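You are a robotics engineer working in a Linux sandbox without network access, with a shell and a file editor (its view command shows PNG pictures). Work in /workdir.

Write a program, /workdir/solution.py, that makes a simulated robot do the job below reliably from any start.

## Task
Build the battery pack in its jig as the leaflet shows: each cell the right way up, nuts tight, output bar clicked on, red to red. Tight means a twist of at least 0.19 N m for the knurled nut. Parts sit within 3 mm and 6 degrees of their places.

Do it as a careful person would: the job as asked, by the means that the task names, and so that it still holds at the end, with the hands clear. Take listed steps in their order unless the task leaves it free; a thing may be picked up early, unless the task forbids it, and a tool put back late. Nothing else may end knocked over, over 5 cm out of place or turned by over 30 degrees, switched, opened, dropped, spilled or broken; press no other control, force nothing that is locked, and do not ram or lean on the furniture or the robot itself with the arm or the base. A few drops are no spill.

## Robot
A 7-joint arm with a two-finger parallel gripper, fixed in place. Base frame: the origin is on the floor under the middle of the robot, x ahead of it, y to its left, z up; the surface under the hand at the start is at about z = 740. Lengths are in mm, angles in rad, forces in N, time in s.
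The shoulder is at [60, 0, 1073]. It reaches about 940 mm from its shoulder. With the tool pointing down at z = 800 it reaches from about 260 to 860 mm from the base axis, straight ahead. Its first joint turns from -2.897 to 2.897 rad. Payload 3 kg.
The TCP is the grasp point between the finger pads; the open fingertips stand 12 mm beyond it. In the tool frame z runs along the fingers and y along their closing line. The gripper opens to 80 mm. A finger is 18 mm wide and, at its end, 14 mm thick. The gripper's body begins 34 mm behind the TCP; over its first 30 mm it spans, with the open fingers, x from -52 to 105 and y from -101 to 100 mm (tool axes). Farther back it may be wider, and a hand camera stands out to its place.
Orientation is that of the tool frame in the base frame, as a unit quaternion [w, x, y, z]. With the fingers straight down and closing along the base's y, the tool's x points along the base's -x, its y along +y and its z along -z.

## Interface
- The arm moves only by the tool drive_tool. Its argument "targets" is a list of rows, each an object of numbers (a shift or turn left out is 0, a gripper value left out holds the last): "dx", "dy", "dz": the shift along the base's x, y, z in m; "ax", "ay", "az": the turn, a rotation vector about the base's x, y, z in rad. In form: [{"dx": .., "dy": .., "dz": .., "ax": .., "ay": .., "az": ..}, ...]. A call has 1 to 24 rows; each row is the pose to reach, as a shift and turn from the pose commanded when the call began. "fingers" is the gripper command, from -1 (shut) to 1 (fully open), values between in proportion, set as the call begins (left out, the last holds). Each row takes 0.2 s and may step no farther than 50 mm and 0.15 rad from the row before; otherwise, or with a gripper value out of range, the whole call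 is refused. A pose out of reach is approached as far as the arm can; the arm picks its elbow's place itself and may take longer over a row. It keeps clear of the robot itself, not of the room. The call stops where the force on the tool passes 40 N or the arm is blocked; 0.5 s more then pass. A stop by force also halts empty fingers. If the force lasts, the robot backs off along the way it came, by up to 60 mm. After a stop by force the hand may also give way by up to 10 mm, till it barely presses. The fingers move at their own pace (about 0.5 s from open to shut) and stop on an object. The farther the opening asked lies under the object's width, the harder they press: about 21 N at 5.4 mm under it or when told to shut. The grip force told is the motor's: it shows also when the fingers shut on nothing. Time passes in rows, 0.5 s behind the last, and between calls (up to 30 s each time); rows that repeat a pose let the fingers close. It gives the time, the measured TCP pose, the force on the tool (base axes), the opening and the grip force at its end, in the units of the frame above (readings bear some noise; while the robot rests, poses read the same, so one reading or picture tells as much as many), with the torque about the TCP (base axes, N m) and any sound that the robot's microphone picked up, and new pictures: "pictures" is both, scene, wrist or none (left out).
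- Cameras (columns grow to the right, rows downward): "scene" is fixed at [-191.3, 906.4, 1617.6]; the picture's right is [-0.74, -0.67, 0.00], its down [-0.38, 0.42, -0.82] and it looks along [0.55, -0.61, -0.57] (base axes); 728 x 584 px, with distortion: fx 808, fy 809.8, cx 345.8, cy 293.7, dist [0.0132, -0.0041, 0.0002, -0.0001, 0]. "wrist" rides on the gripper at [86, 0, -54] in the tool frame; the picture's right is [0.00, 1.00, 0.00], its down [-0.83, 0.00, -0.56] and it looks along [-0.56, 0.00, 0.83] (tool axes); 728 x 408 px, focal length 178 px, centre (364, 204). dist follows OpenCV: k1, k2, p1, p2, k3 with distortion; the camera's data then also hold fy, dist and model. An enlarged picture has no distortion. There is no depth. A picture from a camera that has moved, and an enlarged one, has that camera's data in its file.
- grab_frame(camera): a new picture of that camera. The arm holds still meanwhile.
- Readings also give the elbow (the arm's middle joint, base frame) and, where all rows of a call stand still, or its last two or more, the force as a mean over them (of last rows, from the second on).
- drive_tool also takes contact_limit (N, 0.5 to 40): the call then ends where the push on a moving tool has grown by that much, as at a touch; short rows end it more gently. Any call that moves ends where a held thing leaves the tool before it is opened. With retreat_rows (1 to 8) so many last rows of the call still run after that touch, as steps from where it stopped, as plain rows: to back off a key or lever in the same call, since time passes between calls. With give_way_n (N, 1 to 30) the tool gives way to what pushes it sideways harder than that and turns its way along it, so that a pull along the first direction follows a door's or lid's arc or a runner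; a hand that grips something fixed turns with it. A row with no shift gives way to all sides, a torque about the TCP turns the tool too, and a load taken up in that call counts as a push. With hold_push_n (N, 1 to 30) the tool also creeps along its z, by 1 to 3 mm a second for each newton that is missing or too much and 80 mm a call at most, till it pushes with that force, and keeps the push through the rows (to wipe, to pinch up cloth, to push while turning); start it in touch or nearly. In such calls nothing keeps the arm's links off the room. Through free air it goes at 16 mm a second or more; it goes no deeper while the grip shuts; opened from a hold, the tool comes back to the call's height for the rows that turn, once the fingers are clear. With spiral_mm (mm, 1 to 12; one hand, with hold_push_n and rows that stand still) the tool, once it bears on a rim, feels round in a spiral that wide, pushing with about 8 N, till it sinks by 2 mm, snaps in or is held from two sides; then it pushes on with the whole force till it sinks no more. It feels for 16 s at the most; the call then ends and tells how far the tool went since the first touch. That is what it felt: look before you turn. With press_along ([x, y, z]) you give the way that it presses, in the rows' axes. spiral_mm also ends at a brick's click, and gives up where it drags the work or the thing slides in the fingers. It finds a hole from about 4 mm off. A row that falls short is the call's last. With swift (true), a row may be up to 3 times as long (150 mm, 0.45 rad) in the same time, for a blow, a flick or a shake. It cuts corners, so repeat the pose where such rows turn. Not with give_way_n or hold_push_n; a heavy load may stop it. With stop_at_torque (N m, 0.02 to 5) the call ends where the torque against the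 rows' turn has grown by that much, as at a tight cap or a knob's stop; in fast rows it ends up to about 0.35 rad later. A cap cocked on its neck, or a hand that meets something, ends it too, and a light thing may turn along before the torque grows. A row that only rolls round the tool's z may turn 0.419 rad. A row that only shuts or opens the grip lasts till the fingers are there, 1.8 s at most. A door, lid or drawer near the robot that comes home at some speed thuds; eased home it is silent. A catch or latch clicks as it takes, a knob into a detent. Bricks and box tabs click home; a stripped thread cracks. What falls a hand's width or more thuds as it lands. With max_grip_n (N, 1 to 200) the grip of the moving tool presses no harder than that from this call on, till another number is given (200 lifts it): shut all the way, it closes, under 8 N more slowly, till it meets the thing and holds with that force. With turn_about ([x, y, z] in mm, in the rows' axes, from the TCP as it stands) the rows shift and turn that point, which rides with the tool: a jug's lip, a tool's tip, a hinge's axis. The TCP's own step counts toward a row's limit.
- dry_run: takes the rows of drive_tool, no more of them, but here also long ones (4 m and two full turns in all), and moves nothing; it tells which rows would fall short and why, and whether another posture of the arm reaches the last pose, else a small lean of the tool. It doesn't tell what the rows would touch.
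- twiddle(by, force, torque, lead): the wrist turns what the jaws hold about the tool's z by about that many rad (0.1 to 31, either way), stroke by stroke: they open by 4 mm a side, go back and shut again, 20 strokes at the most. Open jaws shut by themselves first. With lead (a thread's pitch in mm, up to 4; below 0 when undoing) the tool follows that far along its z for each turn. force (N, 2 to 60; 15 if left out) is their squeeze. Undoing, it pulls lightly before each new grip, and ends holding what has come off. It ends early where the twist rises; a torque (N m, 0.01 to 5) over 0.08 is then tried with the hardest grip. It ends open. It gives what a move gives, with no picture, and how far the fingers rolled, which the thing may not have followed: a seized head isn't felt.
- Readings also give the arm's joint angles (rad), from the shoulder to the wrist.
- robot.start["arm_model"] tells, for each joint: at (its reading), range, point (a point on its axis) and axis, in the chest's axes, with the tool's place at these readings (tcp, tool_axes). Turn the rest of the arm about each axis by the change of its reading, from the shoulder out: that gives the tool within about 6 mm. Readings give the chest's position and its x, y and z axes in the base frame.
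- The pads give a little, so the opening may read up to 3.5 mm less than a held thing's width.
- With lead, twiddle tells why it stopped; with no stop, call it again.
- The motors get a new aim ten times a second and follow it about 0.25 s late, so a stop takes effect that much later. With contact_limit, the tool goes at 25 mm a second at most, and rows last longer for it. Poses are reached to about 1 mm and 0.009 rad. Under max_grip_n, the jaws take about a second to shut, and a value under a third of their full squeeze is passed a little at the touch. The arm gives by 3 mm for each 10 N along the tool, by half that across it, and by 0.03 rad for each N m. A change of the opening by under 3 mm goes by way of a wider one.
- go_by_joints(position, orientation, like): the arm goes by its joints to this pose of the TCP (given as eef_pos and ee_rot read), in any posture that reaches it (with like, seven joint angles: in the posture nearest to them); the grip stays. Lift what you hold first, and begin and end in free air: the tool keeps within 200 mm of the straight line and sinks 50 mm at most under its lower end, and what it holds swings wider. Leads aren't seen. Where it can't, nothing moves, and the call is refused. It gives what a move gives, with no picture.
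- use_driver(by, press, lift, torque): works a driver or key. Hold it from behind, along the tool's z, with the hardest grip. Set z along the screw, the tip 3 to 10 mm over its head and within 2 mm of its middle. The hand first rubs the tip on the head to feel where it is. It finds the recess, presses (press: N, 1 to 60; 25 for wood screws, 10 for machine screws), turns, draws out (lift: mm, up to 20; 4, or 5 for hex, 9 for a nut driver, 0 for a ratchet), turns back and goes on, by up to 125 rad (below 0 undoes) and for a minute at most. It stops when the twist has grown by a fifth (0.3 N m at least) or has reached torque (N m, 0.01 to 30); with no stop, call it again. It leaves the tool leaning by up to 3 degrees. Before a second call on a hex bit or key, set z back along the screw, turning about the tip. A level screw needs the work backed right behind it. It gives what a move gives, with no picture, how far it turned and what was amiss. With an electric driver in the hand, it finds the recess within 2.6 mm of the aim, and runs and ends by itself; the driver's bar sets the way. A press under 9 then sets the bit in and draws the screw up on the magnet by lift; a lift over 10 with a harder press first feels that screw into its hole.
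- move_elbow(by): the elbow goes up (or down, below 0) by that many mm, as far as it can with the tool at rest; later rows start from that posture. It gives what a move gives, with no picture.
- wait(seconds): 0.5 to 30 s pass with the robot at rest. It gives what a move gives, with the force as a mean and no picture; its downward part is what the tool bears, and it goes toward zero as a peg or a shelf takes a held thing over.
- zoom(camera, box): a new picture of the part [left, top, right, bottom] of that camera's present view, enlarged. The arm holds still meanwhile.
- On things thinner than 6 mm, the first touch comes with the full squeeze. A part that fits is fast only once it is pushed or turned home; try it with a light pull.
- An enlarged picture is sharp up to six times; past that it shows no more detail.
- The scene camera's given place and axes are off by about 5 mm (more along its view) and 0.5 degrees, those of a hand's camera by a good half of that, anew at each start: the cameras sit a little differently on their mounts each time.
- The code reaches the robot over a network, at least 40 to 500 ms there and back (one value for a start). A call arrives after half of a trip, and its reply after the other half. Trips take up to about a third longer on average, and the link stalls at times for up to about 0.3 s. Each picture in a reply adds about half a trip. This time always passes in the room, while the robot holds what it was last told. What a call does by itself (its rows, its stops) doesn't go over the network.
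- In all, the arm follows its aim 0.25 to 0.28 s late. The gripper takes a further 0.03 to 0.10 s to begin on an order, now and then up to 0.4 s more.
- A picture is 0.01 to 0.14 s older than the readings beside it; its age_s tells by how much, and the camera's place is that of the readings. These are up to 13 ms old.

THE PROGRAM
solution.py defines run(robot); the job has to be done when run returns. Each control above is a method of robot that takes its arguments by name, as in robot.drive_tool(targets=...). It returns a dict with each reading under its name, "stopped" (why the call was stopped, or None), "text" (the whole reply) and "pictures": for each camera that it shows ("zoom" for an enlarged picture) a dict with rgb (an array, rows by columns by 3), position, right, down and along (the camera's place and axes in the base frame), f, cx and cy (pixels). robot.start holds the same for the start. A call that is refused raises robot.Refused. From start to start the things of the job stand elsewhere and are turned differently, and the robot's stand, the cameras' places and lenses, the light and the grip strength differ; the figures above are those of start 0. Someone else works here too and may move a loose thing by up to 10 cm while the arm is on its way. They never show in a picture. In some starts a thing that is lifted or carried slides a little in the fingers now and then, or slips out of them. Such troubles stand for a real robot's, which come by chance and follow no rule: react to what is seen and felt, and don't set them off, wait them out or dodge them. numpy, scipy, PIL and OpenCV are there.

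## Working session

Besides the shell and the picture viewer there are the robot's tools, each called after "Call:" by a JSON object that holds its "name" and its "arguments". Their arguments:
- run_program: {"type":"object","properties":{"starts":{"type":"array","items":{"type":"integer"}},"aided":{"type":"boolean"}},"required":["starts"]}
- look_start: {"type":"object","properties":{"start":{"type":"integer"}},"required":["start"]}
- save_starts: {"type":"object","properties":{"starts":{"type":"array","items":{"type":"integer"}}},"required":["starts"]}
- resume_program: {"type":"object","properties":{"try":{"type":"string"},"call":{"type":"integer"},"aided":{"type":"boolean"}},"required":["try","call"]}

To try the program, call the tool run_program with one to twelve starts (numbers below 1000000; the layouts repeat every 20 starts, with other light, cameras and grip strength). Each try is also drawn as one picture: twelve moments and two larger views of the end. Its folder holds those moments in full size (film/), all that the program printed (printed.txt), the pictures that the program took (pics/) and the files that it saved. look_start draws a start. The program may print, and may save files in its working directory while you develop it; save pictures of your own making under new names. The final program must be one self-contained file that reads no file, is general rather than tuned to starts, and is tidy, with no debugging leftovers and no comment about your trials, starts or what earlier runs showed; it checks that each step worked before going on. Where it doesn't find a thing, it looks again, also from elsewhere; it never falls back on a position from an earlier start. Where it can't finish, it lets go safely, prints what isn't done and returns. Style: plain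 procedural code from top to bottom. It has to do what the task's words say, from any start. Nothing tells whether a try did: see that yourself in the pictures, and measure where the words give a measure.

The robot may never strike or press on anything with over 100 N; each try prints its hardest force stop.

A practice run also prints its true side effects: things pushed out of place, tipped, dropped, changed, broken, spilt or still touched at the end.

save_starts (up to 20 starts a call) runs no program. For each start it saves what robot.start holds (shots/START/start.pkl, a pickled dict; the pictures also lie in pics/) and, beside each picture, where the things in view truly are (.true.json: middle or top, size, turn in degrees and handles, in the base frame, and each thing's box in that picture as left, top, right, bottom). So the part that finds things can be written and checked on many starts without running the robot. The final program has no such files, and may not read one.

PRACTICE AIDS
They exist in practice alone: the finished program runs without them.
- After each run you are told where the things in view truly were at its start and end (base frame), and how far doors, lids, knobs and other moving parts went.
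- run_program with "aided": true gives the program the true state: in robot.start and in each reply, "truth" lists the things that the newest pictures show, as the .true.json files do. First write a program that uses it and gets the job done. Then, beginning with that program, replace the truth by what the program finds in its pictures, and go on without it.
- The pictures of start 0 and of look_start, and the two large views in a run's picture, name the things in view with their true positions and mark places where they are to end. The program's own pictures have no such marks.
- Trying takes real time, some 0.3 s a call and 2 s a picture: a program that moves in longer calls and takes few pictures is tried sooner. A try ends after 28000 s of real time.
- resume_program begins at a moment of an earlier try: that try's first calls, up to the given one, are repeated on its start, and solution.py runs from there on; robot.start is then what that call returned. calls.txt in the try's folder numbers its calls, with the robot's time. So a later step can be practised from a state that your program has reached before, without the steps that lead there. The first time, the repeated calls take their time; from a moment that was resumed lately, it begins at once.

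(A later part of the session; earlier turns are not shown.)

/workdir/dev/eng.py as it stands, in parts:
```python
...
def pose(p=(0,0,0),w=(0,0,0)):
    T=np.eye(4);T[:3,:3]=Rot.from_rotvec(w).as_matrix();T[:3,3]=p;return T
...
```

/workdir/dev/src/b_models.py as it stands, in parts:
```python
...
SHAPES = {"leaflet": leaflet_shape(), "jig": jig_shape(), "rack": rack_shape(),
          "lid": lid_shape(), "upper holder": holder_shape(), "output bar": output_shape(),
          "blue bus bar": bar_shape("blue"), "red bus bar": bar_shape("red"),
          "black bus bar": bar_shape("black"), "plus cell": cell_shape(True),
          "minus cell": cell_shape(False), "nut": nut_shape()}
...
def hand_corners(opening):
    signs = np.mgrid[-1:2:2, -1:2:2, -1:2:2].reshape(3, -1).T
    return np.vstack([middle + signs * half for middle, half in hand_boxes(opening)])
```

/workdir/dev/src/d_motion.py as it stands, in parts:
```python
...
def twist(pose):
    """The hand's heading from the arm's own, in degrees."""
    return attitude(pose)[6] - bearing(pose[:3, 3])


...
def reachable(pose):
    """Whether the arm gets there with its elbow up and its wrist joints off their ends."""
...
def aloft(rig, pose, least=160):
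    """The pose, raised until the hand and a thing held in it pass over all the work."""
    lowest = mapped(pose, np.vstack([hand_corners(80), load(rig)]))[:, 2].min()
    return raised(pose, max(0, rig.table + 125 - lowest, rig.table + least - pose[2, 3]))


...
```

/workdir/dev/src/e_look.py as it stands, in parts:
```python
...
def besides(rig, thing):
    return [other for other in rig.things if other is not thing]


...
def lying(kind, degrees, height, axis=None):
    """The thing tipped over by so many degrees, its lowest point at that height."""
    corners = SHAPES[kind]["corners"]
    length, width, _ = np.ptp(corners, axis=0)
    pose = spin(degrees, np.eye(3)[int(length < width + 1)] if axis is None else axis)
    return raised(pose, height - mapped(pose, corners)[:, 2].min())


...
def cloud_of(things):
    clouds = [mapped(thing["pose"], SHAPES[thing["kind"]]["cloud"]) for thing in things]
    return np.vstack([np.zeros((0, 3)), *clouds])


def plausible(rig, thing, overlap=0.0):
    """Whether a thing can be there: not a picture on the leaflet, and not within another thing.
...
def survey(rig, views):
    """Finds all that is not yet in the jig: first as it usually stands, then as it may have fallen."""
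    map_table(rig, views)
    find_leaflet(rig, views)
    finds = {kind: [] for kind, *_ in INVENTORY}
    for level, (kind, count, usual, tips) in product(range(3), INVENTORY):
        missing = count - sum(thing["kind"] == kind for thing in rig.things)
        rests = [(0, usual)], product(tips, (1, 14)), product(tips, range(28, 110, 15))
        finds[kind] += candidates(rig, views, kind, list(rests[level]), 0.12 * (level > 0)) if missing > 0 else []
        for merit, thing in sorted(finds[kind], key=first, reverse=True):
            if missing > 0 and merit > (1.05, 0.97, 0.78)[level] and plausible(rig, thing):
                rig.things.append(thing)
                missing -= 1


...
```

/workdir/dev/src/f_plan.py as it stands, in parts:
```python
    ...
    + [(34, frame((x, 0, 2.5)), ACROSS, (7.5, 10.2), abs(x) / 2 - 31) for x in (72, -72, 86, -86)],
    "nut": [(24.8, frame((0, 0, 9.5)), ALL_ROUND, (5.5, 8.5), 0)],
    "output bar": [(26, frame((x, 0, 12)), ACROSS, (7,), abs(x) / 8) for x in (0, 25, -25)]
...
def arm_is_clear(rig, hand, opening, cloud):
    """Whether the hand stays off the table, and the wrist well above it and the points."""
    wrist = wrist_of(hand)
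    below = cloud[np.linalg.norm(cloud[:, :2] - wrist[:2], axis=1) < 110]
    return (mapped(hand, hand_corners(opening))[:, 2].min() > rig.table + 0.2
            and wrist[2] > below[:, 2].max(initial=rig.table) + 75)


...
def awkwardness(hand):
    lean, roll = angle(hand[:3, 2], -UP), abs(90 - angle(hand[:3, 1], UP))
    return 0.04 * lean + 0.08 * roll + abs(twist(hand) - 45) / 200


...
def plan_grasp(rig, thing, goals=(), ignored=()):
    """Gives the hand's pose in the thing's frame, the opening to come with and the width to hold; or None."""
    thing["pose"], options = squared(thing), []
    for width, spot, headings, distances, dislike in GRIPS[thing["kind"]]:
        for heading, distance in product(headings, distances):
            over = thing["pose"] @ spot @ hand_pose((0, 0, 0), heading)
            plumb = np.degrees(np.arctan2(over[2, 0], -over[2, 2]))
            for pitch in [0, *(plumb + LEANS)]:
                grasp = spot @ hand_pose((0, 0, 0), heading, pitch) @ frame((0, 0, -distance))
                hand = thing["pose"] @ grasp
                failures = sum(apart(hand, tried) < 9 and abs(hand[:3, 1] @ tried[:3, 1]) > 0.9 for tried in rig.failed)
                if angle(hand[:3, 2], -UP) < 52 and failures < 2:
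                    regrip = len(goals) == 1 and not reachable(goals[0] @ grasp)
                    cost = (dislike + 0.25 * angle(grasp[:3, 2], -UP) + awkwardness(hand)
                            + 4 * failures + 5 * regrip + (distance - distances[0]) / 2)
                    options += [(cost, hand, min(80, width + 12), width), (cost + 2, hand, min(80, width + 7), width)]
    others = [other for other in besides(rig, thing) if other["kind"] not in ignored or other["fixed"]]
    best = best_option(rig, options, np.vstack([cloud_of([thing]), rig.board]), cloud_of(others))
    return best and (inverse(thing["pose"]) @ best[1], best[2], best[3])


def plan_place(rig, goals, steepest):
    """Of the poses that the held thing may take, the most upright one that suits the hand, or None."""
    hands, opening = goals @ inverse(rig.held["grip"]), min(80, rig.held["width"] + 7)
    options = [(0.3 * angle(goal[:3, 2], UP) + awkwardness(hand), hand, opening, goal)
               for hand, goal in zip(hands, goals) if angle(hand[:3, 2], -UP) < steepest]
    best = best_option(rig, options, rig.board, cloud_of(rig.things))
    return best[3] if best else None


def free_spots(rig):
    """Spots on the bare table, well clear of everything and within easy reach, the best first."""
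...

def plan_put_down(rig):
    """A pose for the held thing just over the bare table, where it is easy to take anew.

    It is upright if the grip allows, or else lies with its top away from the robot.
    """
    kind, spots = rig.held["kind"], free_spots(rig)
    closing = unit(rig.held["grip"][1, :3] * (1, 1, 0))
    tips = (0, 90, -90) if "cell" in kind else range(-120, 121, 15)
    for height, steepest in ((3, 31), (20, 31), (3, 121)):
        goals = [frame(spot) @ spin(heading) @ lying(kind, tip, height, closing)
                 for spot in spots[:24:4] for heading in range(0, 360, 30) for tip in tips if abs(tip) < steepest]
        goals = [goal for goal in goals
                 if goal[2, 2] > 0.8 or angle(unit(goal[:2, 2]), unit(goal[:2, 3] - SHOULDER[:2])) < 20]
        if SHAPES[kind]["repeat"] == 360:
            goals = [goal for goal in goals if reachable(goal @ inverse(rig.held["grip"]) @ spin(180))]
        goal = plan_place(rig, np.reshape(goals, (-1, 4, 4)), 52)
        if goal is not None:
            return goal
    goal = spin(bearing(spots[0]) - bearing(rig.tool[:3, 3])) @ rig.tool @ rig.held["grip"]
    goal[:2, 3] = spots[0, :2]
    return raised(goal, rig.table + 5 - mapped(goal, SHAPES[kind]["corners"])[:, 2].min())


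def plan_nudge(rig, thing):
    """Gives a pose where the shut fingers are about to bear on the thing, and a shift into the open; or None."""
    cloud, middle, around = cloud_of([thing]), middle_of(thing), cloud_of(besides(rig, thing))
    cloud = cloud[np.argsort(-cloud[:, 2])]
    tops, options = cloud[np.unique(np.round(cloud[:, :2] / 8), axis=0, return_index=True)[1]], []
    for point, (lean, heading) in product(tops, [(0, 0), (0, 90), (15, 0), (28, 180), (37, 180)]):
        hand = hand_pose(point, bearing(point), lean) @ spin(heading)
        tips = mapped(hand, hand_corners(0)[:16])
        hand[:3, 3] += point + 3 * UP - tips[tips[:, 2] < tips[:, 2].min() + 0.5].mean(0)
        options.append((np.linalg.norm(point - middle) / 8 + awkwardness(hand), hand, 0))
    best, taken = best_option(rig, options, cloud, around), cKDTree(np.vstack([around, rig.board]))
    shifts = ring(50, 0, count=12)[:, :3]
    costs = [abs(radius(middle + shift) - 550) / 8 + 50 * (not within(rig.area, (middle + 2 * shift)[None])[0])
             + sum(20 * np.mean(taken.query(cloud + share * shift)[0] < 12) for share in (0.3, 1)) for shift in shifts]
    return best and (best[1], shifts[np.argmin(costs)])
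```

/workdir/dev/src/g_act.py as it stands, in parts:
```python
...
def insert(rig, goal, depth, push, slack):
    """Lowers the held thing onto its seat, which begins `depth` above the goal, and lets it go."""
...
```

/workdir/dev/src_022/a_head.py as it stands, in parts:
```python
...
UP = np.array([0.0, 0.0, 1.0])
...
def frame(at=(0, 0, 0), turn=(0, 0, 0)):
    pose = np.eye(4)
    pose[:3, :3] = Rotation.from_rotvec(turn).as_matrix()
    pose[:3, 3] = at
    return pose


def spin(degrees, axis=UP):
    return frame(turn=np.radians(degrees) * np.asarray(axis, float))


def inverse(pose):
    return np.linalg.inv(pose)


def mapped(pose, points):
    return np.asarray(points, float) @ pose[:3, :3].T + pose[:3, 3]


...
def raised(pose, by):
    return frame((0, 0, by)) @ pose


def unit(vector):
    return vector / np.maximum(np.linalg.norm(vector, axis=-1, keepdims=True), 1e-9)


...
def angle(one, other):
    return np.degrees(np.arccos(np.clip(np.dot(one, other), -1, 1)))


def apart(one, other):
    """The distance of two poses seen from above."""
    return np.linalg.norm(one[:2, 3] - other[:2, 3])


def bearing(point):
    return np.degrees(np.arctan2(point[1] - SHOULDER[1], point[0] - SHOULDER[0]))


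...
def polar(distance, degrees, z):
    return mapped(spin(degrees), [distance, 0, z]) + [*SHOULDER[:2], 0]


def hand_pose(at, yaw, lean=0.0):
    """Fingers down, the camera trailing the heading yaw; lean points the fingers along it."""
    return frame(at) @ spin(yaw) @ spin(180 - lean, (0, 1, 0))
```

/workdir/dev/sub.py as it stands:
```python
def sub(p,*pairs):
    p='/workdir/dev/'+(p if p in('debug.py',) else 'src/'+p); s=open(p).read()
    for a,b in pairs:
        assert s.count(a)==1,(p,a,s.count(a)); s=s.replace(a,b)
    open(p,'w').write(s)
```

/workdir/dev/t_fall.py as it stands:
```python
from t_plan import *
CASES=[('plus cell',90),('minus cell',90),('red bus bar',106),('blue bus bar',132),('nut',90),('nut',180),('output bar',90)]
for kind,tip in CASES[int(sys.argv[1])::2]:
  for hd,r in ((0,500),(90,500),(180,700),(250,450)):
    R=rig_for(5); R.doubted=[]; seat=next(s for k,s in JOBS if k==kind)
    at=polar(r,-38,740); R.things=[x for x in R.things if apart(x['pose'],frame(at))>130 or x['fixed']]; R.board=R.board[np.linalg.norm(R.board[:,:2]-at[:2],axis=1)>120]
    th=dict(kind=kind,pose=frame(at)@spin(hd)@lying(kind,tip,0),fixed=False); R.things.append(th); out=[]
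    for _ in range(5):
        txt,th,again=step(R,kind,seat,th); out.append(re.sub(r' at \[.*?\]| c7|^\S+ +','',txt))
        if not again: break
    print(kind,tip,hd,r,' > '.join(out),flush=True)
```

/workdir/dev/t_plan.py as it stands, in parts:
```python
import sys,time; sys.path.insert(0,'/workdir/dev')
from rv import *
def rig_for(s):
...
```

```bash
cd /workdir; export OMP_NUM_THREADS=1; python3 - <<'E'
import sys; sys.path.insert(0,'/workdir/dev')
from sub import sub
sub('e_look.py',("""            if missing > 0 and merit > (1.05, 0.97, 0.78)[level] and plausible(rig, thing):
                rig.things.append(thing)""","""            if missing > 0 and merit > (1.05, 0.97, 0.78)[level] and plausible(rig, thing):
                rig.things.append(dict(thing))"""))
E
cat dev/sub.py; cat dev/t_plan.py; (python3 dev/t_survey.py 020_start7 020_start11 &  python3 dev/t_survey.py 020_start17 020_start13; wait)
```

```text
def sub(p,*pairs):
    p='/workdir/dev/'+(p if p in('debug.py',) else 'src/'+p); s=open(p).read()
    for a,b in pairs:
        assert s.count(a)==1,(p,a,s.count(a)); s=s.replace(a,b)
    open(p,'w').write(s)
import sys,time; sys.path.insert(0,'/workdir/dev')
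from rv import *
def rig_for(s):
    R,T=pickle.load(open(f'/workdir/dev/data/rig_{s}.p','rb'))
    found=R.things; R.things=[x for x in found if x['kind'] in('jig','rack','leaflet')]
    R.jig['pose']=frame(R.jig['pose'][:3,3])@spin(90)
    for x in R.things: x['fixed']=x is R.jig
    for t in T:
        k=kind_of(t)
        if k in('jig','rack','leaflet','board'): continue
        tilt=t['tilt']%180; yaw=t['yaw']
        c=[x for x in found if x['kind']==k and np.linalg.norm(middle_of(x)-t['centre'])<12]
        if k=='output bar' and c and c[0]['pose'][:3,0]@spin(yaw)[:3,0]<0: yaw+=180
        P=spin(yaw)@spin(tilt,(1,0,0)); P[:3,3]=np.array(t['centre'])-P[:3,:3]@SHAPES[k]['middle']
        R.things.append(dict(kind=k,pose=P,fixed=False))
    R.failed=[];R.held=None;R.tool=hand_pose((500,0,900),0)
    return R
JOBS=[("minus cell" if n//2%2 else "plus cell",(x,y,10)) for n,(x,y) in enumerate(HOLES)]+[("upper holder",(0,0,66))]+[(f"{c} bus bar",(x,0,80)) for c,x in zip(("black","blue","red"),PINS)]+[("lid",(0,0,86.7)),("nut",(-82,0,95)),("nut",(82,0,95)),("output bar",(0,0,92))]
def step(R,kind,seat,thing=None):
    goals=R.jig["pose"] @ [frame(seat) @ spin(turn) for turn in range(0, 360, SHAPES[kind]["repeat"] or 15)]
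    th=thing or loose(R,kind)[0]
    t0=time.time()
    try: g,o,w=plan_grasp(R,th,goals)
    except TypeError:
        p=plan_grasp(R,th,ignored=GRIPS)
        if p:
            o=min([x for x in loose(R,*GRIPS) if x is not th],key=lambda o:clearance(th['pose']@p[0],p[1],cloud_of([o]))); at=o['pose'][:3,3].copy(); g,_,w=plan_grasp(R,o); o.update(grip=inverse(g),width=w); R.held=o; R.things=besides(R,o); R.tool=o['pose']@g; o['pose']=plan_put_down(R); R.things.append(o); R.held=None; return f'CLEAR {o["kind"]} {at.round()} to {o["pose"][:3,3].round()}',th,True
        th['fixed']=True; return f'{kind}: NO GRASP r{radius(th["pose"][:3,3]):.0f}',th,False
    t1=time.time(); h=th['pose']@g; room=clearance(h,o,cloud_of([x for x in R.things if x is not th]))
    th.update(grip=inverse(g),width=w); R.held=th; R.things=besides(R,th); R.tool=raised(h,25)
    goal=plan_place(R,goals,33); t2=time.time()
    txt=f"{kind[:5]} w{w:.0f} x{g[0,3]:.0f} z{g[2,3]:.0f} p{angle(g[:3,2],-UP):.0f} l{angle(h[:3,2],-UP):.0f} c{room:.0f}"
    if goal is None:
        pd=plan_put_down(R); hh=pd@inverse(th['grip']); txt+=f" PUTDOWN tilt {angle(pd[:3,2],UP):.0f} lean {angle(hh[:3,2],-UP):.0f} at {pd[:2,3].round()} {time.time()-t2:.0f}s"; th['pose']=raised(pd,740-mapped(pd,SHAPES[kind]['corners'])[:,2].min())
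    else: th['pose']=goal; th['fixed']=True
    R.things.append(th); R.held=None
    if t2-t0>3: txt+=f' ({t1-t0:.0f}+{t2-t1:.0f}s)'
    return txt,th,goal is None
if __name__=='__main__':
  for s in map(int,sys.argv[1:]):
    R=rig_for(s); out=[]
    todo=list(JOBS)
    while todo:
        kind,seat=next((j for j in todo if j[0]=='plus cell'),todo[0]); todo.remove((kind,seat))
        for _ in range(4):
            txt,th,again=step(R,kind,seat)
            if not re.search(r' p0 l0 c[5-7]$',txt) or not re.search(' x-?0 ',txt): out.append(txt)
            if not again: break
    print(s,'; '.join(out),flush=True)
020_start17 jig 0.87 17s board 1383 pass1:nut d6 tilt 32 1.07 | worst [(1.07, 'nut'), (1.23, 'minus cell')] | false [(0.97, 'nut'), (0.93, 'nut')]
020_start7 jig 0.69 17s board 1268 pass1:plus cell d1 tilt 3 1.05 | worst [(1.04, 'plus cell'), (1.05, 'plus cell')] | false [(0.8, 'nut'), (0.8, 'nut')]
020_start13 jig 0.89 9s board 1396 | worst [(1.09, 'nut'), (1.23, 'plus cell')] | false [(0.79, 'nut'), (0.75, 'nut')]
020_start11 jig 0.86 15s board 1531 pass1:nut d2 tilt 49 1.13 | worst [(1.08, 'plus cell'), (1.09, 'plus cell')] | false [(0.86, 'nut'), (0.85, 'nut')]
```

```bash
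cd /workdir; export OMP_NUM_THREADS=1; (timeout 560 python3 dev/t_fall.py 0 > /tmp/f0.txt &  timeout 560 python3 dev/t_fall.py 1 > /tmp/f1.txt; wait); cat /tmp/f0.txt /tmp/f1.txt
```

```text
plus cell 90 0 500 w21 x-6 z62 p53 l37 PUTDOWN tilt 90 lean 37 0s > w21 x-5 z63 p45 l45 PUTDOWN tilt 0 lean 45 0s > w21 x0 z65 p0 l0
plus cell 90 90 500 w21 x-7 z59 p80 l10 PUTDOWN tilt 90 lean 10 0s > w21 x-6 z62 p60 l30 PUTDOWN tilt 90 lean 30 0s > w21 x-6 z62 p60 l30 PUTDOWN tilt 90 lean 30 0s > w21 x-6 z62 p60 l30 PUTDOWN tilt 90 lean 30 0s > w21 x-6 z62 p60 l30 PUTDOWN tilt 90 lean 30 0s
plus cell 90 180 700 w21 x-7 z60 p70 l20 PUTDOWN tilt 90 lean 20 0s > w21 x-7 z60 p70 l20 PUTDOWN tilt 90 lean 20 0s > w21 x-6 z62 p60 l30 PUTDOWN tilt 90 lean 30 0s > w21 x-5 z63 p45 l45 PUTDOWN tilt 0 lean 45 0s > w21 x0 z65 p0 l0
plus cell 90 250 450 w21 x-5 z63 p45 l45 PUTDOWN tilt 0 lean 45 0s > w21 x0 z65 p0 l0
red bus bar 106 0 500 b w64 x-8 z8 p61 l45 PUTDOWN tilt 30 lean 31 0s > b w12 x-1 z22 p10 l20
red bus bar 106 90 500 b w64 x-3 z3 p96 l10 PUTDOWN tilt 75 lean 21 0s > b w12 x-5 z22 p38 l37 PUTDOWN tilt 15 lean 23 0s > b w12 x0 z22 p0 l15
red bus bar 106 180 700 b w64 x-3 z3 p86 l20 PUTDOWN tilt 60 lean 26 0s > b w12 x-5 z22 p40 l20 PUTDOWN tilt 15 lean 25 0s > b w12 x0 z22 p0 l15
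red bus bar 106 250 450 b w64 x-8 z8 p61 l45 PUTDOWN tilt 30 lean 31 0s > b w12 x-1 z22 p10 l20
nut 90 0 500 w25 x-4 z13 p45 l45 PUTDOWN tilt 30 lean 15 0s > w25 x-0 z15 p0 l30
nut 90 90 500 w25 x-5 z10 p80 l10 PUTDOWN tilt 60 lean 20 0s > w25 x-1 z15 p15 l45
nut 90 180 700 w25 x-5 z11 p70 l20 PUTDOWN tilt 30 lean 40 0s > w25 x-1 z15 p10 l20
nut 90 250 450 w25 x-4 z13 p45 l45 PUTDOWN tilt 30 lean 15 0s > w25 x-1 z15 p10 l20
output bar 90 0 500 w17 x0 z32 p80 l10 PUTDOWN tilt 30 lean 50 0s > w17 x-0 z36 p20 l10
output bar 90 90 500 w17 x0 z32 p80 l10 PUTDOWN tilt 60 lean 20 0s > w17 x-0 z32 p80 l20 PUTDOWN tilt 60 lean 20 0s > w17 x0 z32 p80 l20 PUTDOWN tilt 60 lean 20 0s > w17 x0 z32 p80 l20 PUTDOWN tilt 60 lean 20 0s > w17 x0 z32 p80 l20 PUTDOWN tilt 60 lean 20 0s
output bar 90 180 700 w17 x0 z32 p80 l10 PUTDOWN tilt 60 lean 20 0s > w17 x-0 z32 p80 l20 PUTDOWN tilt 60 lean 20 0s > w17 x-0 z32 p80 l20 PUTDOWN tilt 60 lean 20 0s > w17 x0 z32 p80 l20 PUTDOWN tilt 60 lean 20 0s > w17 x0 z32 p80 l20 PUTDOWN tilt 60 lean 20 0s
output bar 90 250 450 w17 x0 z32 p90 l0 PUTDOWN tilt 75 lean 15 0s > w17 x-0 z32 p85 l10 PUTDOWN tilt 60 lean 25 0s > w17 x-0 z32 p80 l20 PUTDOWN tilt 60 lean 20 0s > w17 x0 z32 p80 l20 PUTDOWN tilt 60 lean 20 0s > w17 x0 z32 p80 l20 PUTDOWN tilt 60 lean 20 0s
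minus cell 90 0 500 w21 x-6 z62 p53 l37 PUTDOWN tilt 90 lean 37 0s > w21 x-5 z63 p45 l45 PUTDOWN tilt 0 lean 45 0s > w21 x0 z65 p0 l0
minus cell 90 90 500 w21 x-7 z59 p80 l10 PUTDOWN tilt 90 lean 10 0s > w21 x-6 z62 p60 l30 PUTDOWN tilt 90 lean 30 0s > w21 x-6 z62 p60 l30 PUTDOWN tilt 90 lean 30 0s > w21 x-6 z62 p60 l30 PUTDOWN tilt 90 lean 30 0s > w21 x-6 z62 p60 l30 PUTDOWN tilt 90 lean 30 0s
minus cell 90 180 700 w21 x-7 z60 p70 l20 PUTDOWN tilt 90 lean 20 0s > w21 x-7 z60 p70 l20 PUTDOWN tilt 90 lean 20 0s > w21 x-6 z62 p60 l30 PUTDOWN tilt 90 lean 30 0s > w21 x-5 z63 p45 l45 PUTDOWN tilt 0 lean 45 0s > w21 x0 z65 p0 l0
minus cell 90 250 450 w21 x-5 z63 p45 l45 PUTDOWN tilt 0 lean 45 0s > w21 x0 z65 p0 l0
blue bus bar 132 0 500 w64 x-3 z3 p87 l45 PUTDOWN tilt 75 lean 12 0s > w12 x-5 z22 p38 l37 PUTDOWN tilt 15 lean 23 0s > w12 x0 z22 p0 l15
blue bus bar 132 90 500 w64 x-19 z1 p122 l10 PUTDOWN tilt 105 lean 17 0s > w64 x-3 z4 p68 l37 PUTDOWN tilt 45 lean 23 0s > w12 x-2 z22 p15 l30
blue bus bar 132 180 700 w64 x-19 z2 p112 l20 PUTDOWN tilt 90 lean 22 0s > w12 x-6 z21 p53 l37 PUTDOWN tilt 30 lean 23 0s > w12 x0 z22 p0 l30
blue bus bar 132 250 450 w64 x-19 z3 p87 l45 PUTDOWN tilt 75 lean 12 0s > w12 x-3 z21 p30 l45 PUTDOWN tilt 0 lean 30 0s > w12 x-0 z22 p0 l0
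nut 180 0 500 w25 x-1 z1 p170 l10 PUTDOWN tilt 180 lean 10 0s > w25 x-1 z1 p170 l10 PUTDOWN tilt 180 lean 10 0s > w25 x-1 z1 p170 l10 PUTDOWN tilt 180 lean 10 0s > w25 x-1 z1 p170 l10 PUTDOWN tilt 180 lean 10 0s > w25 x-1 z1 p170 l10 PUTDOWN tilt 180 lean 10 0s
nut 180 90 500 w25 x-1 z1 p170 l10 PUTDOWN tilt 180 lean 10 0s > w25 x-1 z1 p170 l10 PUTDOWN tilt 180 lean 10 0s > w25 x-1 z1 p170 l10 PUTDOWN tilt 180 lean 10 0s > w25 x-1 z1 p170 l10 PUTDOWN tilt 180 lean 10 0s > w25 x-1 z1 p170 l10 PUTDOWN tilt 180 lean 10 0s
nut 180 180 700 w25 x-1 z1 p170 l10 PUTDOWN tilt 180 lean 10 0s > w25 x-1 z1 p170 l10 PUTDOWN tilt 180 lean 10 0s > w25 x-1 z1 p170 l10 PUTDOWN tilt 180 lean 10 0s > w25 x-1 z1 p170 l10 PUTDOWN tilt 180 lean 10 0s > w25 x-1 z1 p170 l10 PUTDOWN tilt 180 lean 10 0s
nut 180 250 450 w25 x-1 z1 p170 l10 PUTDOWN tilt 180 lean 10 0s > w25 x-1 z1 p170 l10 PUTDOWN tilt 180 lean 10 0s > w25 x-1 z1 p170 l10 PUTDOWN tilt 180 lean 10 0s > w25 x-1 z1 p170 l10 PUTDOWN tilt 180 lean 10 0s > w25 x-1 z1 p170 l10 PUTDOWN tilt 180 lean 10 0s
```

```bash
cd /workdir; export OMP_NUM_THREADS=1; python3 - <<'E'
import sys,re; sys.path.insert(0,'/workdir/dev')
from sub import sub
s=open('dev/src/f_plan.py').read()
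a=s.index('def plan_put_down'); b=s.index('def plan_nudge')
new='''def easy_to_take(held, pose):
    """Whether the held thing, once put down so, can be taken in a better grip."""
    top = pose[:3, 2]
    if top[2] < 0.7:
        return reachable(hand_pose(pose[:3, 3] + 60 * top, np.degrees(np.arctan2(top[1], top[0])), -45))
    if SHAPES[held["kind"]]["repeat"] == 360 and angle(held["grip"][:3, 2], -UP) < 25:
        return reachable(pose @ inverse(held["grip"]) @ spin(180))
    return True


def plan_put_down(rig):
    """A pose for the held thing just over the bare table, as upright as the grip allows."""
    kind, spots = rig.held["kind"], free_spots(rig)
    closing = unit(rig.held["grip"][1, :3] * (1, 1, 0))
    tips = (0, 90, -90) if "cell" in kind else range(-120, 121, 10)
    rests = [lying(kind, tip, height, closing) for tip in tips for height in (3, 20)]
    goals = [frame(spot) @ spin(heading) @ rest
             for spot, heading, rest in product(spots[:24:4], range(0, 360, 30), rests)]
    goal = plan_place(rig, [goal for goal in goals if easy_to_take(rig.held, goal)], 62)
    if goal is not None:
        return goal
    goal = spin(bearing(spots[0]) - bearing(rig.tool[:3, 3])) @ rig.tool @ rig.held["grip"]
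    goal[:2, 3] = spots[0, :2]
    return raised(goal, rig.table + 5 - mapped(goal, SHAPES[kind]["corners"])[:, 2].min())


'''
open('dev/src/f_plan.py','w').write(s[:a]+new+s[b:])
sub('f_plan.py',('''    """Of the poses that the held thing may take, the most upright one that suits the hand, or None."""
    hands, opening = goals @ inverse(rig.held["grip"]), min(80, rig.held["width"] + 7)
    options = [(0.3 * angle(goal[:3, 2], UP) + awkwardness(hand), hand, opening, goal)
               for hand, goal in zip(hands, goals) if angle(hand[:3, 2], -UP) < steepest]
''','''    """Of the poses that the held thing may take, the lowest and most upright that suits the hand, or None."""
    grasp, opening = inverse(rig.held["grip"]), min(80, rig.held["width"] + 7)
    options = [(0.3 * (angle(goal[:3, 2], UP) + goal[2, 3]) + awkwardness(goal @ grasp), goal @ grasp, opening, goal)
               for goal in goals if angle((goal @ grasp)[:3, 2], -UP) < steepest]
'''))
# offline test: let a tilted put-down fall to a stable rest
s=open('dev/t_plan.py').read()
s=s.replace("th['pose']=raised(pd,740-mapped(pd,SHAPES[kind]['corners'])[:,2].min())","txt+=f' h{mapped(pd,SHAPES[kind][\"corners\"])[:,2].min()-740:.0f}'; pd=fall(kind,pd); th['pose']=raised(pd,740-mapped(pd,SHAPES[kind]['corners'])[:,2].min())")
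s=s.replace("def step(","""def fall(kind,pd):
    t=angle(pd[:3,2],UP)
    if t<1: return pd
    lim,side={'nut':(54,90),'output bar':(48,90),'blue bus bar':(75,132)}.get(kind,(55,106) if 'bar' in kind else (15,90))
    to=0 if t<lim else 180 if kind=='nut' and t>116 else side
    ax=unit(np.cross(UP,pd[:3,2])); c=mapped(pd,SHAPES[kind]['middle'])
    return frame(c)@spin(to-t,ax)@frame(-c)@pd
def step(""")
open('dev/t_plan.py','w').write(s)
E
(timeout 560 python3 dev/t_fall.py 0 > /tmp/f0.txt &  timeout 560 python3 dev/t_fall.py 1 > /tmp/f1.txt; wait); cat /tmp/f0.txt /tmp/f1.txt | sed 's/PUTDOWN/PD/g'
```

```text
plus cell 90 0 500 w21 x-6 z62 p53 l37 PD tilt 0 lean 53 0s h3 > w21 x0 z65 p0 l0
plus cell 90 90 500 w21 x-7 z59 p80 l10 PD tilt 90 lean 10 0s h3 > w21 x-5 z63 p45 l45 PD tilt 0 lean 45 0s h3 > w21 x0 z65 p0 l0
plus cell 90 180 700 w21 x-7 z60 p70 l20 PD tilt 90 lean 20 0s h3 > w21 x-5 z63 p45 l45 PD tilt 0 lean 45 0s h3 > w21 x0 z65 p0 l0
plus cell 90 250 450 w21 x-5 z63 p45 l45 PD tilt 0 lean 45 0s h3 > w21 x0 z65 p0 l0
red bus bar 106 0 500 b w64 x-8 z8 p61 l45 PD tilt 40 lean 21 1s h3 > b w12 x-0 z22 p0 l0
red bus bar 106 90 500 b w64 x-3 z3 p96 l10 PD tilt 70 lean 26 1s h3 > b w64 x-3 z3 p86 l20 PD tilt 30 lean 56 1s h20 > b w12 x0 z22 p0 l0
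red bus bar 106 180 700 b w64 x-3 z3 p86 l20 PD tilt 30 lean 56 1s h20 > b w12 x0 z22 p0 l0
red bus bar 106 250 450 b w64 x-8 z8 p61 l45 PD tilt 40 lean 21 1s h3 > b w12 x-0 z22 p0 l0
nut 90 0 500 w25 x-4 z13 p45 l45 PD tilt 20 lean 25 1s h3 > w25 x0 z15 p0 l0
nut 90 90 500 w25 x-5 z10 p80 l10 PD tilt 60 lean 20 1s h3 > w25 x-4 z13 p45 l45 PD tilt 20 lean 25 1s h3 > w25 x0 z15 p0 l0
nut 90 180 700 w25 x-5 z11 p70 l20 PD tilt 10 lean 60 1s h20 > w25 x0 z15 p0 l0
nut 90 250 450 w25 x-4 z13 p45 l45 PD tilt 20 lean 25 1s h3 > w25 x0 z15 p0 l0
output bar 90 0 500 w17 x0 z32 p80 l10 PD tilt 20 lean 60 1s h3 > w26 x0 z19 p0 l0
output bar 90 90 500 w17 x0 z32 p80 l10 PD tilt 40 lean 40 1s h20 > w26 x0 z19 p0 l0
output bar 90 180 700 w17 x0 z32 p80 l10 PD tilt 50 lean 30 1s h3 > w17 x-0 z32 p80 l10 PD tilt 40 lean 40 1s h20 > w26 x0 z19 p0 l0
output bar 90 250 450 w17 x0 z32 p90 l0 PD tilt 30 lean 60 1s h3 > w26 x0 z19 p0 l0
minus cell 90 0 500 w21 x-6 z62 p53 l37 PD tilt 0 lean 53 0s h3 > w21 x0 z65 p0 l0
minus cell 90 90 500 w21 x-7 z59 p80 l10 PD tilt 90 lean 10 0s h3 > w21 x-5 z63 p45 l45 PD tilt 0 lean 45 0s h3 > w21 x0 z65 p0 l0
minus cell 90 180 700 w21 x-7 z60 p70 l20 PD tilt 90 lean 20 0s h3 > w21 x-5 z63 p45 l45 PD tilt 0 lean 45 0s h3 > w21 x0 z65 p0 l0
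minus cell 90 250 450 w21 x-5 z63 p45 l45 PD tilt 0 lean 45 0s h3 > w21 x0 z65 p0 l0
blue bus bar 132 0 500 w64 x-3 z3 p87 l45 PD tilt 60 lean 27 1s h3 > w12 x-0 z22 p0 l0
blue bus bar 132 90 500 w64 x-19 z1 p122 l10 PD tilt 100 lean 22 1s h3 > w64 x-19 z3 p87 l45 PD tilt 60 lean 27 1s h3 > w12 x0 z22 p0 l0
blue bus bar 132 180 700 w64 x-19 z2 p112 l20 PD tilt 90 lean 22 0s h3 > w64 x-19 z2 p102 l30 PD tilt 80 lean 22 1s h3 > w64 x-19 z3 p95 l37 PD tilt 70 lean 25 1s h3 > w12 x-0 z22 p0 l0
blue bus bar 132 250 450 w64 x-19 z3 p87 l45 PD tilt 60 lean 27 1s h3 > w12 x-0 z22 p0 l0
nut 180 0 500 w25 x-1 z1 p170 l10 PD tilt 180 lean 10 1s h5 > w25 x-1 z1 p170 l10 PD tilt 180 lean 10 1s h5 > w25 x-1 z1 p170 l10 PD tilt 180 lean 10 1s h5 > w25 x-1 z1 p170 l10 PD tilt 180 lean 10 1s h5 > w25 x-1 z1 p170 l10 PD tilt 180 lean 10 1s h5
nut 180 90 500 w25 x-1 z1 p170 l10 PD tilt 180 lean 10 1s h5 > w25 x-1 z1 p170 l10 PD tilt 180 lean 10 1s h5 > w25 x-1 z1 p170 l10 PD tilt 180 lean 10 1s h5 > w25 x-1 z1 p170 l10 PD tilt 180 lean 10 1s h5 > w25 x-1 z1 p170 l10 PD tilt 180 lean 10 1s h5
nut 180 180 700 w25 x-1 z1 p170 l10 PD tilt 180 lean 10 0s h5 > w25 x-1 z1 p170 l10 PD tilt 180 lean 10 0s h5 > w25 x-1 z1 p170 l10 PD tilt 180 lean 10 0s h5 > w25 x-1 z1 p170 l10 PD tilt 180 lean 10 0s h5 > w25 x-1 z1 p170 l10 PD tilt 180 lean 10 0s h5
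nut 180 250 450 w25 x-1 z1 p170 l10 PD tilt 180 lean 10 1s h5 > w25 x-1 z1 p170 l10 PD tilt 180 lean 10 1s h5 > w25 x-1 z1 p170 l10 PD tilt 180 lean 10 1s h5 > w25 x-1 z1 p170 l10 PD tilt 180 lean 10 1s h5 > w25 x-1 z1 p170 l10 PD tilt 180 lean 10 1s h5
```

```bash
cd /workdir; export OMP_NUM_THREADS=1; python3 - <<'E'
import sys,re; sys.path.insert(0,'/workdir/dev')
from sub import sub
sub('f_plan.py',('''    goal = plan_place(rig, [goal for goal in goals if easy_to_take(rig.held, goal)], 62)
    if goal is not None:
        return goal
''','''    for choice in ([goal for goal in goals if easy_to_take(rig.held, goal)], goals):
        goal = plan_place(rig, choice, 62)
        if goal is not None:
            return goal
'''))
E
sed -i 's/for kind,tip in CASES\[int(sys.argv\[1\])::2\]:/for kind,tip in eval("CASES["+sys.argv[1]+"]"):/; s/for _ in range(5):/for _ in range(7):/' dev/t_fall.py; python3 dev/t_fall.py 5:6 | sed 's/PUTDOWN/PD/g'
```

```text
nut 180 0 500 w25 x-1 z1 p170 l10 PD tilt 180 lean 10 1s h5 > w25 x-1 z1 p170 l10 PD tilt 180 lean 10 1s h5 > w25 x-1 z1 p170 l10 PD tilt 180 lean 10 1s h5 > w25 x-1 z1 p170 l10 PD tilt 180 lean 10 1s h5 > w25 x-1 z1 p170 l10 PD tilt 180 lean 10 1s h5 > w25 x-1 z1 p170 l10 PD tilt 180 lean 10 1s h5 > w25 x-1 z1 p170 l10 PD tilt 180 lean 10 1s h5
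nut 180 90 500 w25 x-1 z1 p170 l10 PD tilt 180 lean 10 1s h5 > w25 x-1 z1 p170 l10 PD tilt 180 lean 10 1s h5 > w25 x-1 z1 p170 l10 PD tilt 180 lean 10 1s h5 > w25 x-1 z1 p170 l10 PD tilt 180 lean 10 1s h5 > w25 x-1 z1 p170 l10 PD tilt 180 lean 10 1s h5 > w25 x-1 z1 p170 l10 PD tilt 180 lean 10 1s h5 > w25 x-1 z1 p170 l10 PD tilt 180 lean 10 1s h5
nut 180 180 700 w25 x-1 z1 p170 l10 PD tilt 180 lean 10 1s h5 > w25 x-1 z1 p170 l10 PD tilt 180 lean 10 1s h5 > w25 x-1 z1 p170 l10 PD tilt 180 lean 10 1s h5 > w25 x-1 z1 p170 l10 PD tilt 180 lean 10 1s h5 > w25 x-1 z1 p170 l10 PD tilt 180 lean 10 1s h5 > w25 x-1 z1 p170 l10 PD tilt 180 lean 10 1s h5 > w25 x-1 z1 p170 l10 PD tilt 180 lean 10 1s h5
nut 180 250 450 w25 x-1 z1 p170 l10 PD tilt 180 lean 10 1s h5 > w25 x-1 z1 p170 l10 PD tilt 180 lean 10 1s h5 > w25 x-1 z1 p170 l10 PD tilt 180 lean 10 1s h5 > w25 x-1 z1 p170 l10 PD tilt 180 lean 10 1s h5 > w25 x-1 z1 p170 l10 PD tilt 180 lean 10 1s h5 > w25 x-1 z1 p170 l10 PD tilt 180 lean 10 1s h5 > w25 x-1 z1 p170 l10 PD tilt 180 lean 10 1s h5
```

```bash
cd /workdir; export OMP_NUM_THREADS=1; python3 - <<'E'
import sys,re; sys.path.insert(0,'/workdir/dev')
from sub import sub
sub('f_plan.py',('ALL_ROUND, (5.5, 8.5), 0)]','ALL_ROUND, (5.5, 8.5, 10.5), 0)]'),
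('''    lean, roll = angle(hand[:3, 2], -UP), abs(90 - angle(hand[:3, 1], UP))
    return 0.04 * lean + 0.08 * roll + abs(twist(hand) - 45) / 200
''','''    """Grows as the hand leans, most of all sideways or onto its camera, and as it twists."""
    lean, roll = angle(hand[:3, 2], -UP), abs(90 - angle(hand[:3, 1], UP))
    return 0.04 * lean + 0.08 * roll + 2 * max(0, -hand[2, 0]) + abs(twist(hand) - 45) / 200
'''))
E
(python3 dev/t_fall.py 4:6 | sed 's/PUTDOWN/PD/g' > /tmp/f0.txt & python3 dev/t_plan.py $(seq 0 19) | sed 's/PUTDOWN/PD/g' > /tmp/f1.txt; wait); cat /tmp/f0.txt /tmp/f1.txt
```

```text
nut 90 0 500 w25 x-4 z13 p45 l45 PD tilt 20 lean 25 1s h3 > w25 x0 z15 p0 l0
nut 90 90 500 w25 x-5 z10 p80 l10 PD tilt 60 lean 20 1s h3 > w25 x-4 z13 p45 l45 PD tilt 20 lean 25 1s h3 > w25 x0 z15 p0 l0
nut 90 180 700 w25 x-5 z11 p70 l20 PD tilt 10 lean 60 1s h20 > w25 x0 z15 p0 l0
nut 90 250 450 w25 x-4 z13 p45 l45 PD tilt 20 lean 25 1s h3 > w25 x0 z15 p0 l0
nut 180 0 500 w25 x-3 z-0 p160 l20 PD tilt 180 lean 20 1s h5 > w25 x-3 z-0 p160 l20 PD tilt 180 lean 20 1s h5 > w25 x-3 z-0 p160 l20 PD tilt 180 lean 20 1s h5 > w25 x-3 z-0 p160 l20 PD tilt 180 lean 20 1s h5 > w25 x-3 z-0 p160 l20 PD tilt 180 lean 20 1s h5 > w25 x-3 z-0 p160 l20 PD tilt 180 lean 20 1s h5 > w25 x-3 z-0 p160 l20 PD tilt 180 lean 20 1s h5
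nut 180 90 500 w25 x-3 z-0 p160 l20 PD tilt 180 lean 20 1s h5 > w25 x-3 z-0 p160 l20 PD tilt 180 lean 20 1s h5 > w25 x-3 z-0 p160 l20 PD tilt 180 lean 20 1s h5 > w25 x-3 z-0 p160 l20 PD tilt 180 lean 20 1s h5 > w25 x-3 z-0 p160 l20 PD tilt 180 lean 20 1s h5 > w25 x-3 z-0 p160 l20 PD tilt 180 lean 20 1s h5 > w25 x-3 z-0 p160 l20 PD tilt 180 lean 20 1s h5
nut 180 180 700 w25 x-3 z-0 p160 l20 PD tilt 180 lean 20 1s h5 > w25 x-3 z-0 p160 l20 PD tilt 180 lean 20 1s h5 > w25 x-3 z-0 p160 l20 PD tilt 180 lean 20 1s h5 > w25 x-3 z-0 p160 l20 PD tilt 180 lean 20 1s h5 > w25 x-3 z-0 p160 l20 PD tilt 180 lean 20 1s h5 > w25 x-3 z-0 p160 l20 PD tilt 180 lean 20 1s h5 > w25 x-3 z-0 p160 l20 PD tilt 180 lean 20 1s h5
nut 180 250 450 w25 x-3 z-0 p160 l20 PD tilt 180 lean 20 1s h5 > w25 x-3 z-0 p160 l20 PD tilt 180 lean 20 1s h5 > w25 x-3 z-0 p160 l20 PD tilt 180 lean 20 1s h5 > w25 x-3 z-0 p160 l20 PD tilt 180 lean 20 1s h5 > w25 x-3 z-0 p160 l20 PD tilt 180 lean 20 1s h5 > w25 x-3 z-0 p160 l20 PD tilt 180 lean 20 1s h5 > w25 x-3 z-0 p160 l20 PD tilt 180 lean 20 1s h5
0 lid w72 x20 z10 p0 l0 c7; nut w25 x-0 z15 p0 l38 c7
1 lid w72 x20 z10 p0 l0 c7; nut: NO GRASP r824
2 upper w72 x-23 z17 p20 l20 c7 PD tilt 0 lean 20 at [449. 389.] 1s h3; black w12 x0 z22 p0 l10 c7; red b w12 x-0 z22 p4 l17 c7; lid w72 x20 z10 p0 l0 c7; nut w25 x-1 z15 p10 l10 c7
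3 plus  w21 x-2 z65 p20 l20 c7; minus w21 x-2 z65 p20 l20 c7; upper w34 x-74 z16 p10 l10 c7; blue  w12 x0 z22 p0 l0 c4 (5+0s); lid w72 x20 z10 p0 l0 c7
4 lid w72 x20 z10 p0 l0 c7
5 red b w12 x0 z22 p0 l6 c7
6 upper w72 x20 z18 p0 l0 c5; blue  w12 x1 z22 p10 l10 c7; lid w72 x20 z10 p0 l0 c7
7 upper w34 x72 z16 p0 l0 c7; blue  w12 x0 z22 p0 l6 c7; lid w34 x-72 z10 p0 l0 c7 (4+0s)
8 upper w72 x20 z18 p0 l0 c5; red b w12 x0 z22 p0 l9 c7; lid w72 x20 z10 p0 l0 c7; nut w25 x-2 z17 p20 l20 c7
9 lid w72 x20 z10 p0 l0 c7
10 minus w21 x-1 z65 p10 l10 c7 PD tilt 0 lean 10 at [ 584. -340.] 0s h3; blue  w12 x1 z22 p10 l10 c7 (5+0s); red b w12 x0 z22 p0 l8 c7; lid w72 x20 z10 p0 l0 c7
11 upper w34 x-75 z15 p20 l20 c7; blue  w12 x-0 z22 p0 l7 c7; nut w25 x-0 z20 p1 l37 c7
12 plus  w21 x-2 z65 p20 l20 c7; black w12 x-0 z22 p0 l7 c7; lid w72 x20 z10 p0 l0 c7
13 upper w72 x22 z18 p10 l10 c7; lid w72 x20 z10 p0 l0 c7; nut w25 x-3 z17 p21 l20 c7
14 outpu w26 x-25 z19 p0 l0 c7
15 upper w72 x40 z18 p0 l0 c7; blue  w12 x0 z22 p0 l5 c7; lid w72 x20 z10 p0 l0 c7
16 blue  w12 x0 z22 p0 l8 c7; red b w12 x0 z22 p0 l8 c7; lid w72 x20 z10 p0 l0 c7
17 plus  w21 x-1 z65 p10 l10 c7; plus  w21 x-3 z64 p30 l30 c7; plus  w21 x-4 z64 p37 l37 c7 PD tilt 0 lean 37 at [375. 389.] 0s h3; minus w21 x-0 z65 p10 l10 c7; lid w72 x20 z10 p0 l0 c7; nut w25 x-3 z17 p22 l20 c7
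18 blue  w12 x-0 z22 p0 l8 c7; lid w72 x20 z10 p0 l0 c7
19 upper w72 x-20 z18 p0 l0 c7
```

```bash
cd /workdir/dev; export OMP_NUM_THREADS=1; cat > /tmp/d.py <<'E'
import sys; sys.path.insert(0,'/workdir/dev')
from t_plan import *
import collections
R=rig_for(5); R.doubted=[]; kind='nut'
at=polar(500,-38,740); R.things=[x for x in R.things if apart(x['pose'],frame(at))>130 or x['fixed']]; R.board=R.board[np.linalg.norm(R.board[:,:2]-at[:2],axis=1)>120]
th=dict(kind=kind,pose=frame(at)@lying(kind,180,0),fixed=False); R.things.append(th)
g,o,w=plan_grasp(R,th); h=th['pose']@g; print(h.round(2))
th.update(grip=inverse(g),width=w); R.held=th; R.things=besides(R,th); R.tool=raised(h,25)
closing = unit(R.held["grip"][1, :3] * (1, 1, 0)); print(closing)
spots=free_spots(R); C=collections.Counter()
for tip in range(-120,121,10):
  for hh in (3,20):
    for spot in spots[:24:4]:
      for hd in range(0,360,30):
        goal=frame(spot)@spin(hd)@lying(kind,tip,hh,closing); hand=goal@g; l=angle(hand[:3,2],-UP)
        if l<62: C[tip,hh,round(l),bool(reachable(hand)),bool(arm_is_clear(R,hand,32,cloud_of(R.things))),bool(reachable(aloft(R,hand))),round(mapped(hand,hand_corners(32))[:,2].min()-740),round(hand[2,0],1)]+=1
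for k,v in C.items(): print(k,v)
E
python3 /tmp/d.py
```

```text
[[  -0.93   -0.12   -0.34  457.57]
 [  -0.11    0.99   -0.04 -307.39]
 [   0.34   -0.     -0.94  755.47]
 [   0.      0.      0.      1.  ]]
[0.71 0.71 0.  ]
(100, 3, 60, False, False, False, -53, np.float64(-0.9)) 54
(100, 3, 60, True, False, True, -53, np.float64(-0.9)) 17
(100, 3, 60, False, False, True, -53, np.float64(-0.9)) 1
(100, 20, 60, False, False, False, -36, np.float64(-0.9)) 54
(100, 20, 60, True, False, True, -36, np.float64(-0.9)) 17
(100, 20, 60, False, False, True, -36, np.float64(-0.9)) 1
(110, 3, 50, False, False, False, -35, np.float64(-0.8)) 54
(110, 3, 50, True, False, True, -35, np.float64(-0.8)) 18
(110, 20, 50, False, False, False, -18, np.float64(-0.8)) 54
(110, 20, 50, True, False, True, -18, np.float64(-0.8)) 18
(120, 3, 40, False, False, False, -17, np.float64(-0.6)) 54
(120, 3, 40, True, False, True, -17, np.float64(-0.6)) 18
(120, 20, 40, False, False, False, 0, np.float64(-0.6)) 54
(120, 20, 40, True, False, True, 0, np.float64(-0.6)) 18
```

```bash
cd /workdir; export OMP_NUM_THREADS=1; python3 - <<'E'
import sys,re; sys.path.insert(0,'/workdir/dev')
from sub import sub
sub('f_plan.py',
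('''    """Grows as the hand leans, most of all sideways or onto its camera, and as it twists."""
''',''),(" + 2 * max(0, -hand[2, 0]) + "," + "),
('''                    regrip = len(goals) == 1 and not reachable(goals[0] @ grasp)
                    cost = (dislike + 0.25 * angle(grasp[:3, 2], -UP) + awkwardness(hand)
                            + 4 * failures + 5 * regrip + (distance - distances[0]) / 2)
''','''                    regrip = len(goals) == 1 and not reachable(goals[0] @ grasp)
                    camera_in_way = thing["pose"][2, 2] < -0.5 and hand[2, 0] > 0
                    cost = (dislike + 0.25 * angle(grasp[:3, 2], -UP) + awkwardness(hand)
                            + 4 * failures + 5 * regrip + 2 * camera_in_way + (distance - distances[0]) / 2)
'''))
E
(python3 dev/t_fall.py 5:6 | sed 's/PUTDOWN/PD/g' > /tmp/f0.txt & python3 dev/t_fall.py 3:4 | sed 's/PUTDOWN/PD/g' > /tmp/f1.txt; wait); cat /tmp/f0.txt /tmp/f1.txt
```

```text
nut 180 0 500 w25 x0 z-0 p160 l20 PD tilt 110 lean 50 1s h3 > w25 x-5 z10 p80 l10 PD tilt 30 lean 50 1s h3 > w25 x-0 z15 p0 l0
nut 180 90 500 w25 x0 z-0 p160 l20 PD tilt 110 lean 50 1s h3 > w25 x-5 z10 p80 l10 PD tilt 30 lean 50 1s h3 > w25 x-0 z15 p0 l0
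nut 180 180 700 w25 x3 z-0 p160 l20 PD tilt 110 lean 50 1s h3 > w25 x-5 z11 p70 l20 PD tilt 10 lean 60 1s h20 > w25 x-0 z15 p0 l0
nut 180 250 450 w25 x0 z-0 p160 l20 PD tilt 110 lean 50 1s h3 > w25 x-5 z10 p80 l10 PD tilt 30 lean 50 1s h3 > w25 x-0 z15 p0 l0
blue bus bar 132 0 500 w64 x-3 z3 p87 l45 PD tilt 60 lean 27 1s h3 > w12 x-0 z22 p0 l0
blue bus bar 132 90 500 w64 x-3 z1 p122 l10 PD tilt 100 lean 22 1s h3 > w64 x-19 z2 p102 l30 PD tilt 80 lean 22 1s h3 > w64 x-19 z2 p102 l30 PD tilt 80 lean 22 1s h3 > w64 x-19 z2 p102 l30 PD tilt 80 lean 22 1s h3 > w64 x-19 z2 p102 l30 PD tilt 80 lean 22 1s h3 > w64 x-19 z2 p102 l30 PD tilt 80 lean 22 1s h3 > w64 x-19 z2 p102 l30 PD tilt 80 lean 22 1s h3
blue bus bar 132 180 700 w64 x-19 z2 p112 l20 PD tilt 90 lean 22 0s h3 > w64 x-19 z2 p102 l30 PD tilt 80 lean 22 1s h3 > w64 x-19 z2 p102 l30 PD tilt 80 lean 22 1s h3 > w64 x-19 z2 p102 l30 PD tilt 80 lean 22 1s h3 > w64 x-19 z2 p102 l30 PD tilt 80 lean 22 1s h3 > w64 x-19 z2 p102 l30 PD tilt 80 lean 22 1s h3 > w64 x-19 z2 p102 l30 PD tilt 80 lean 22 1s h3
blue bus bar 132 250 450 w64 x-19 z3 p87 l45 PD tilt 60 lean 27 1s h3 > w12 x-0 z22 p0 l0
```

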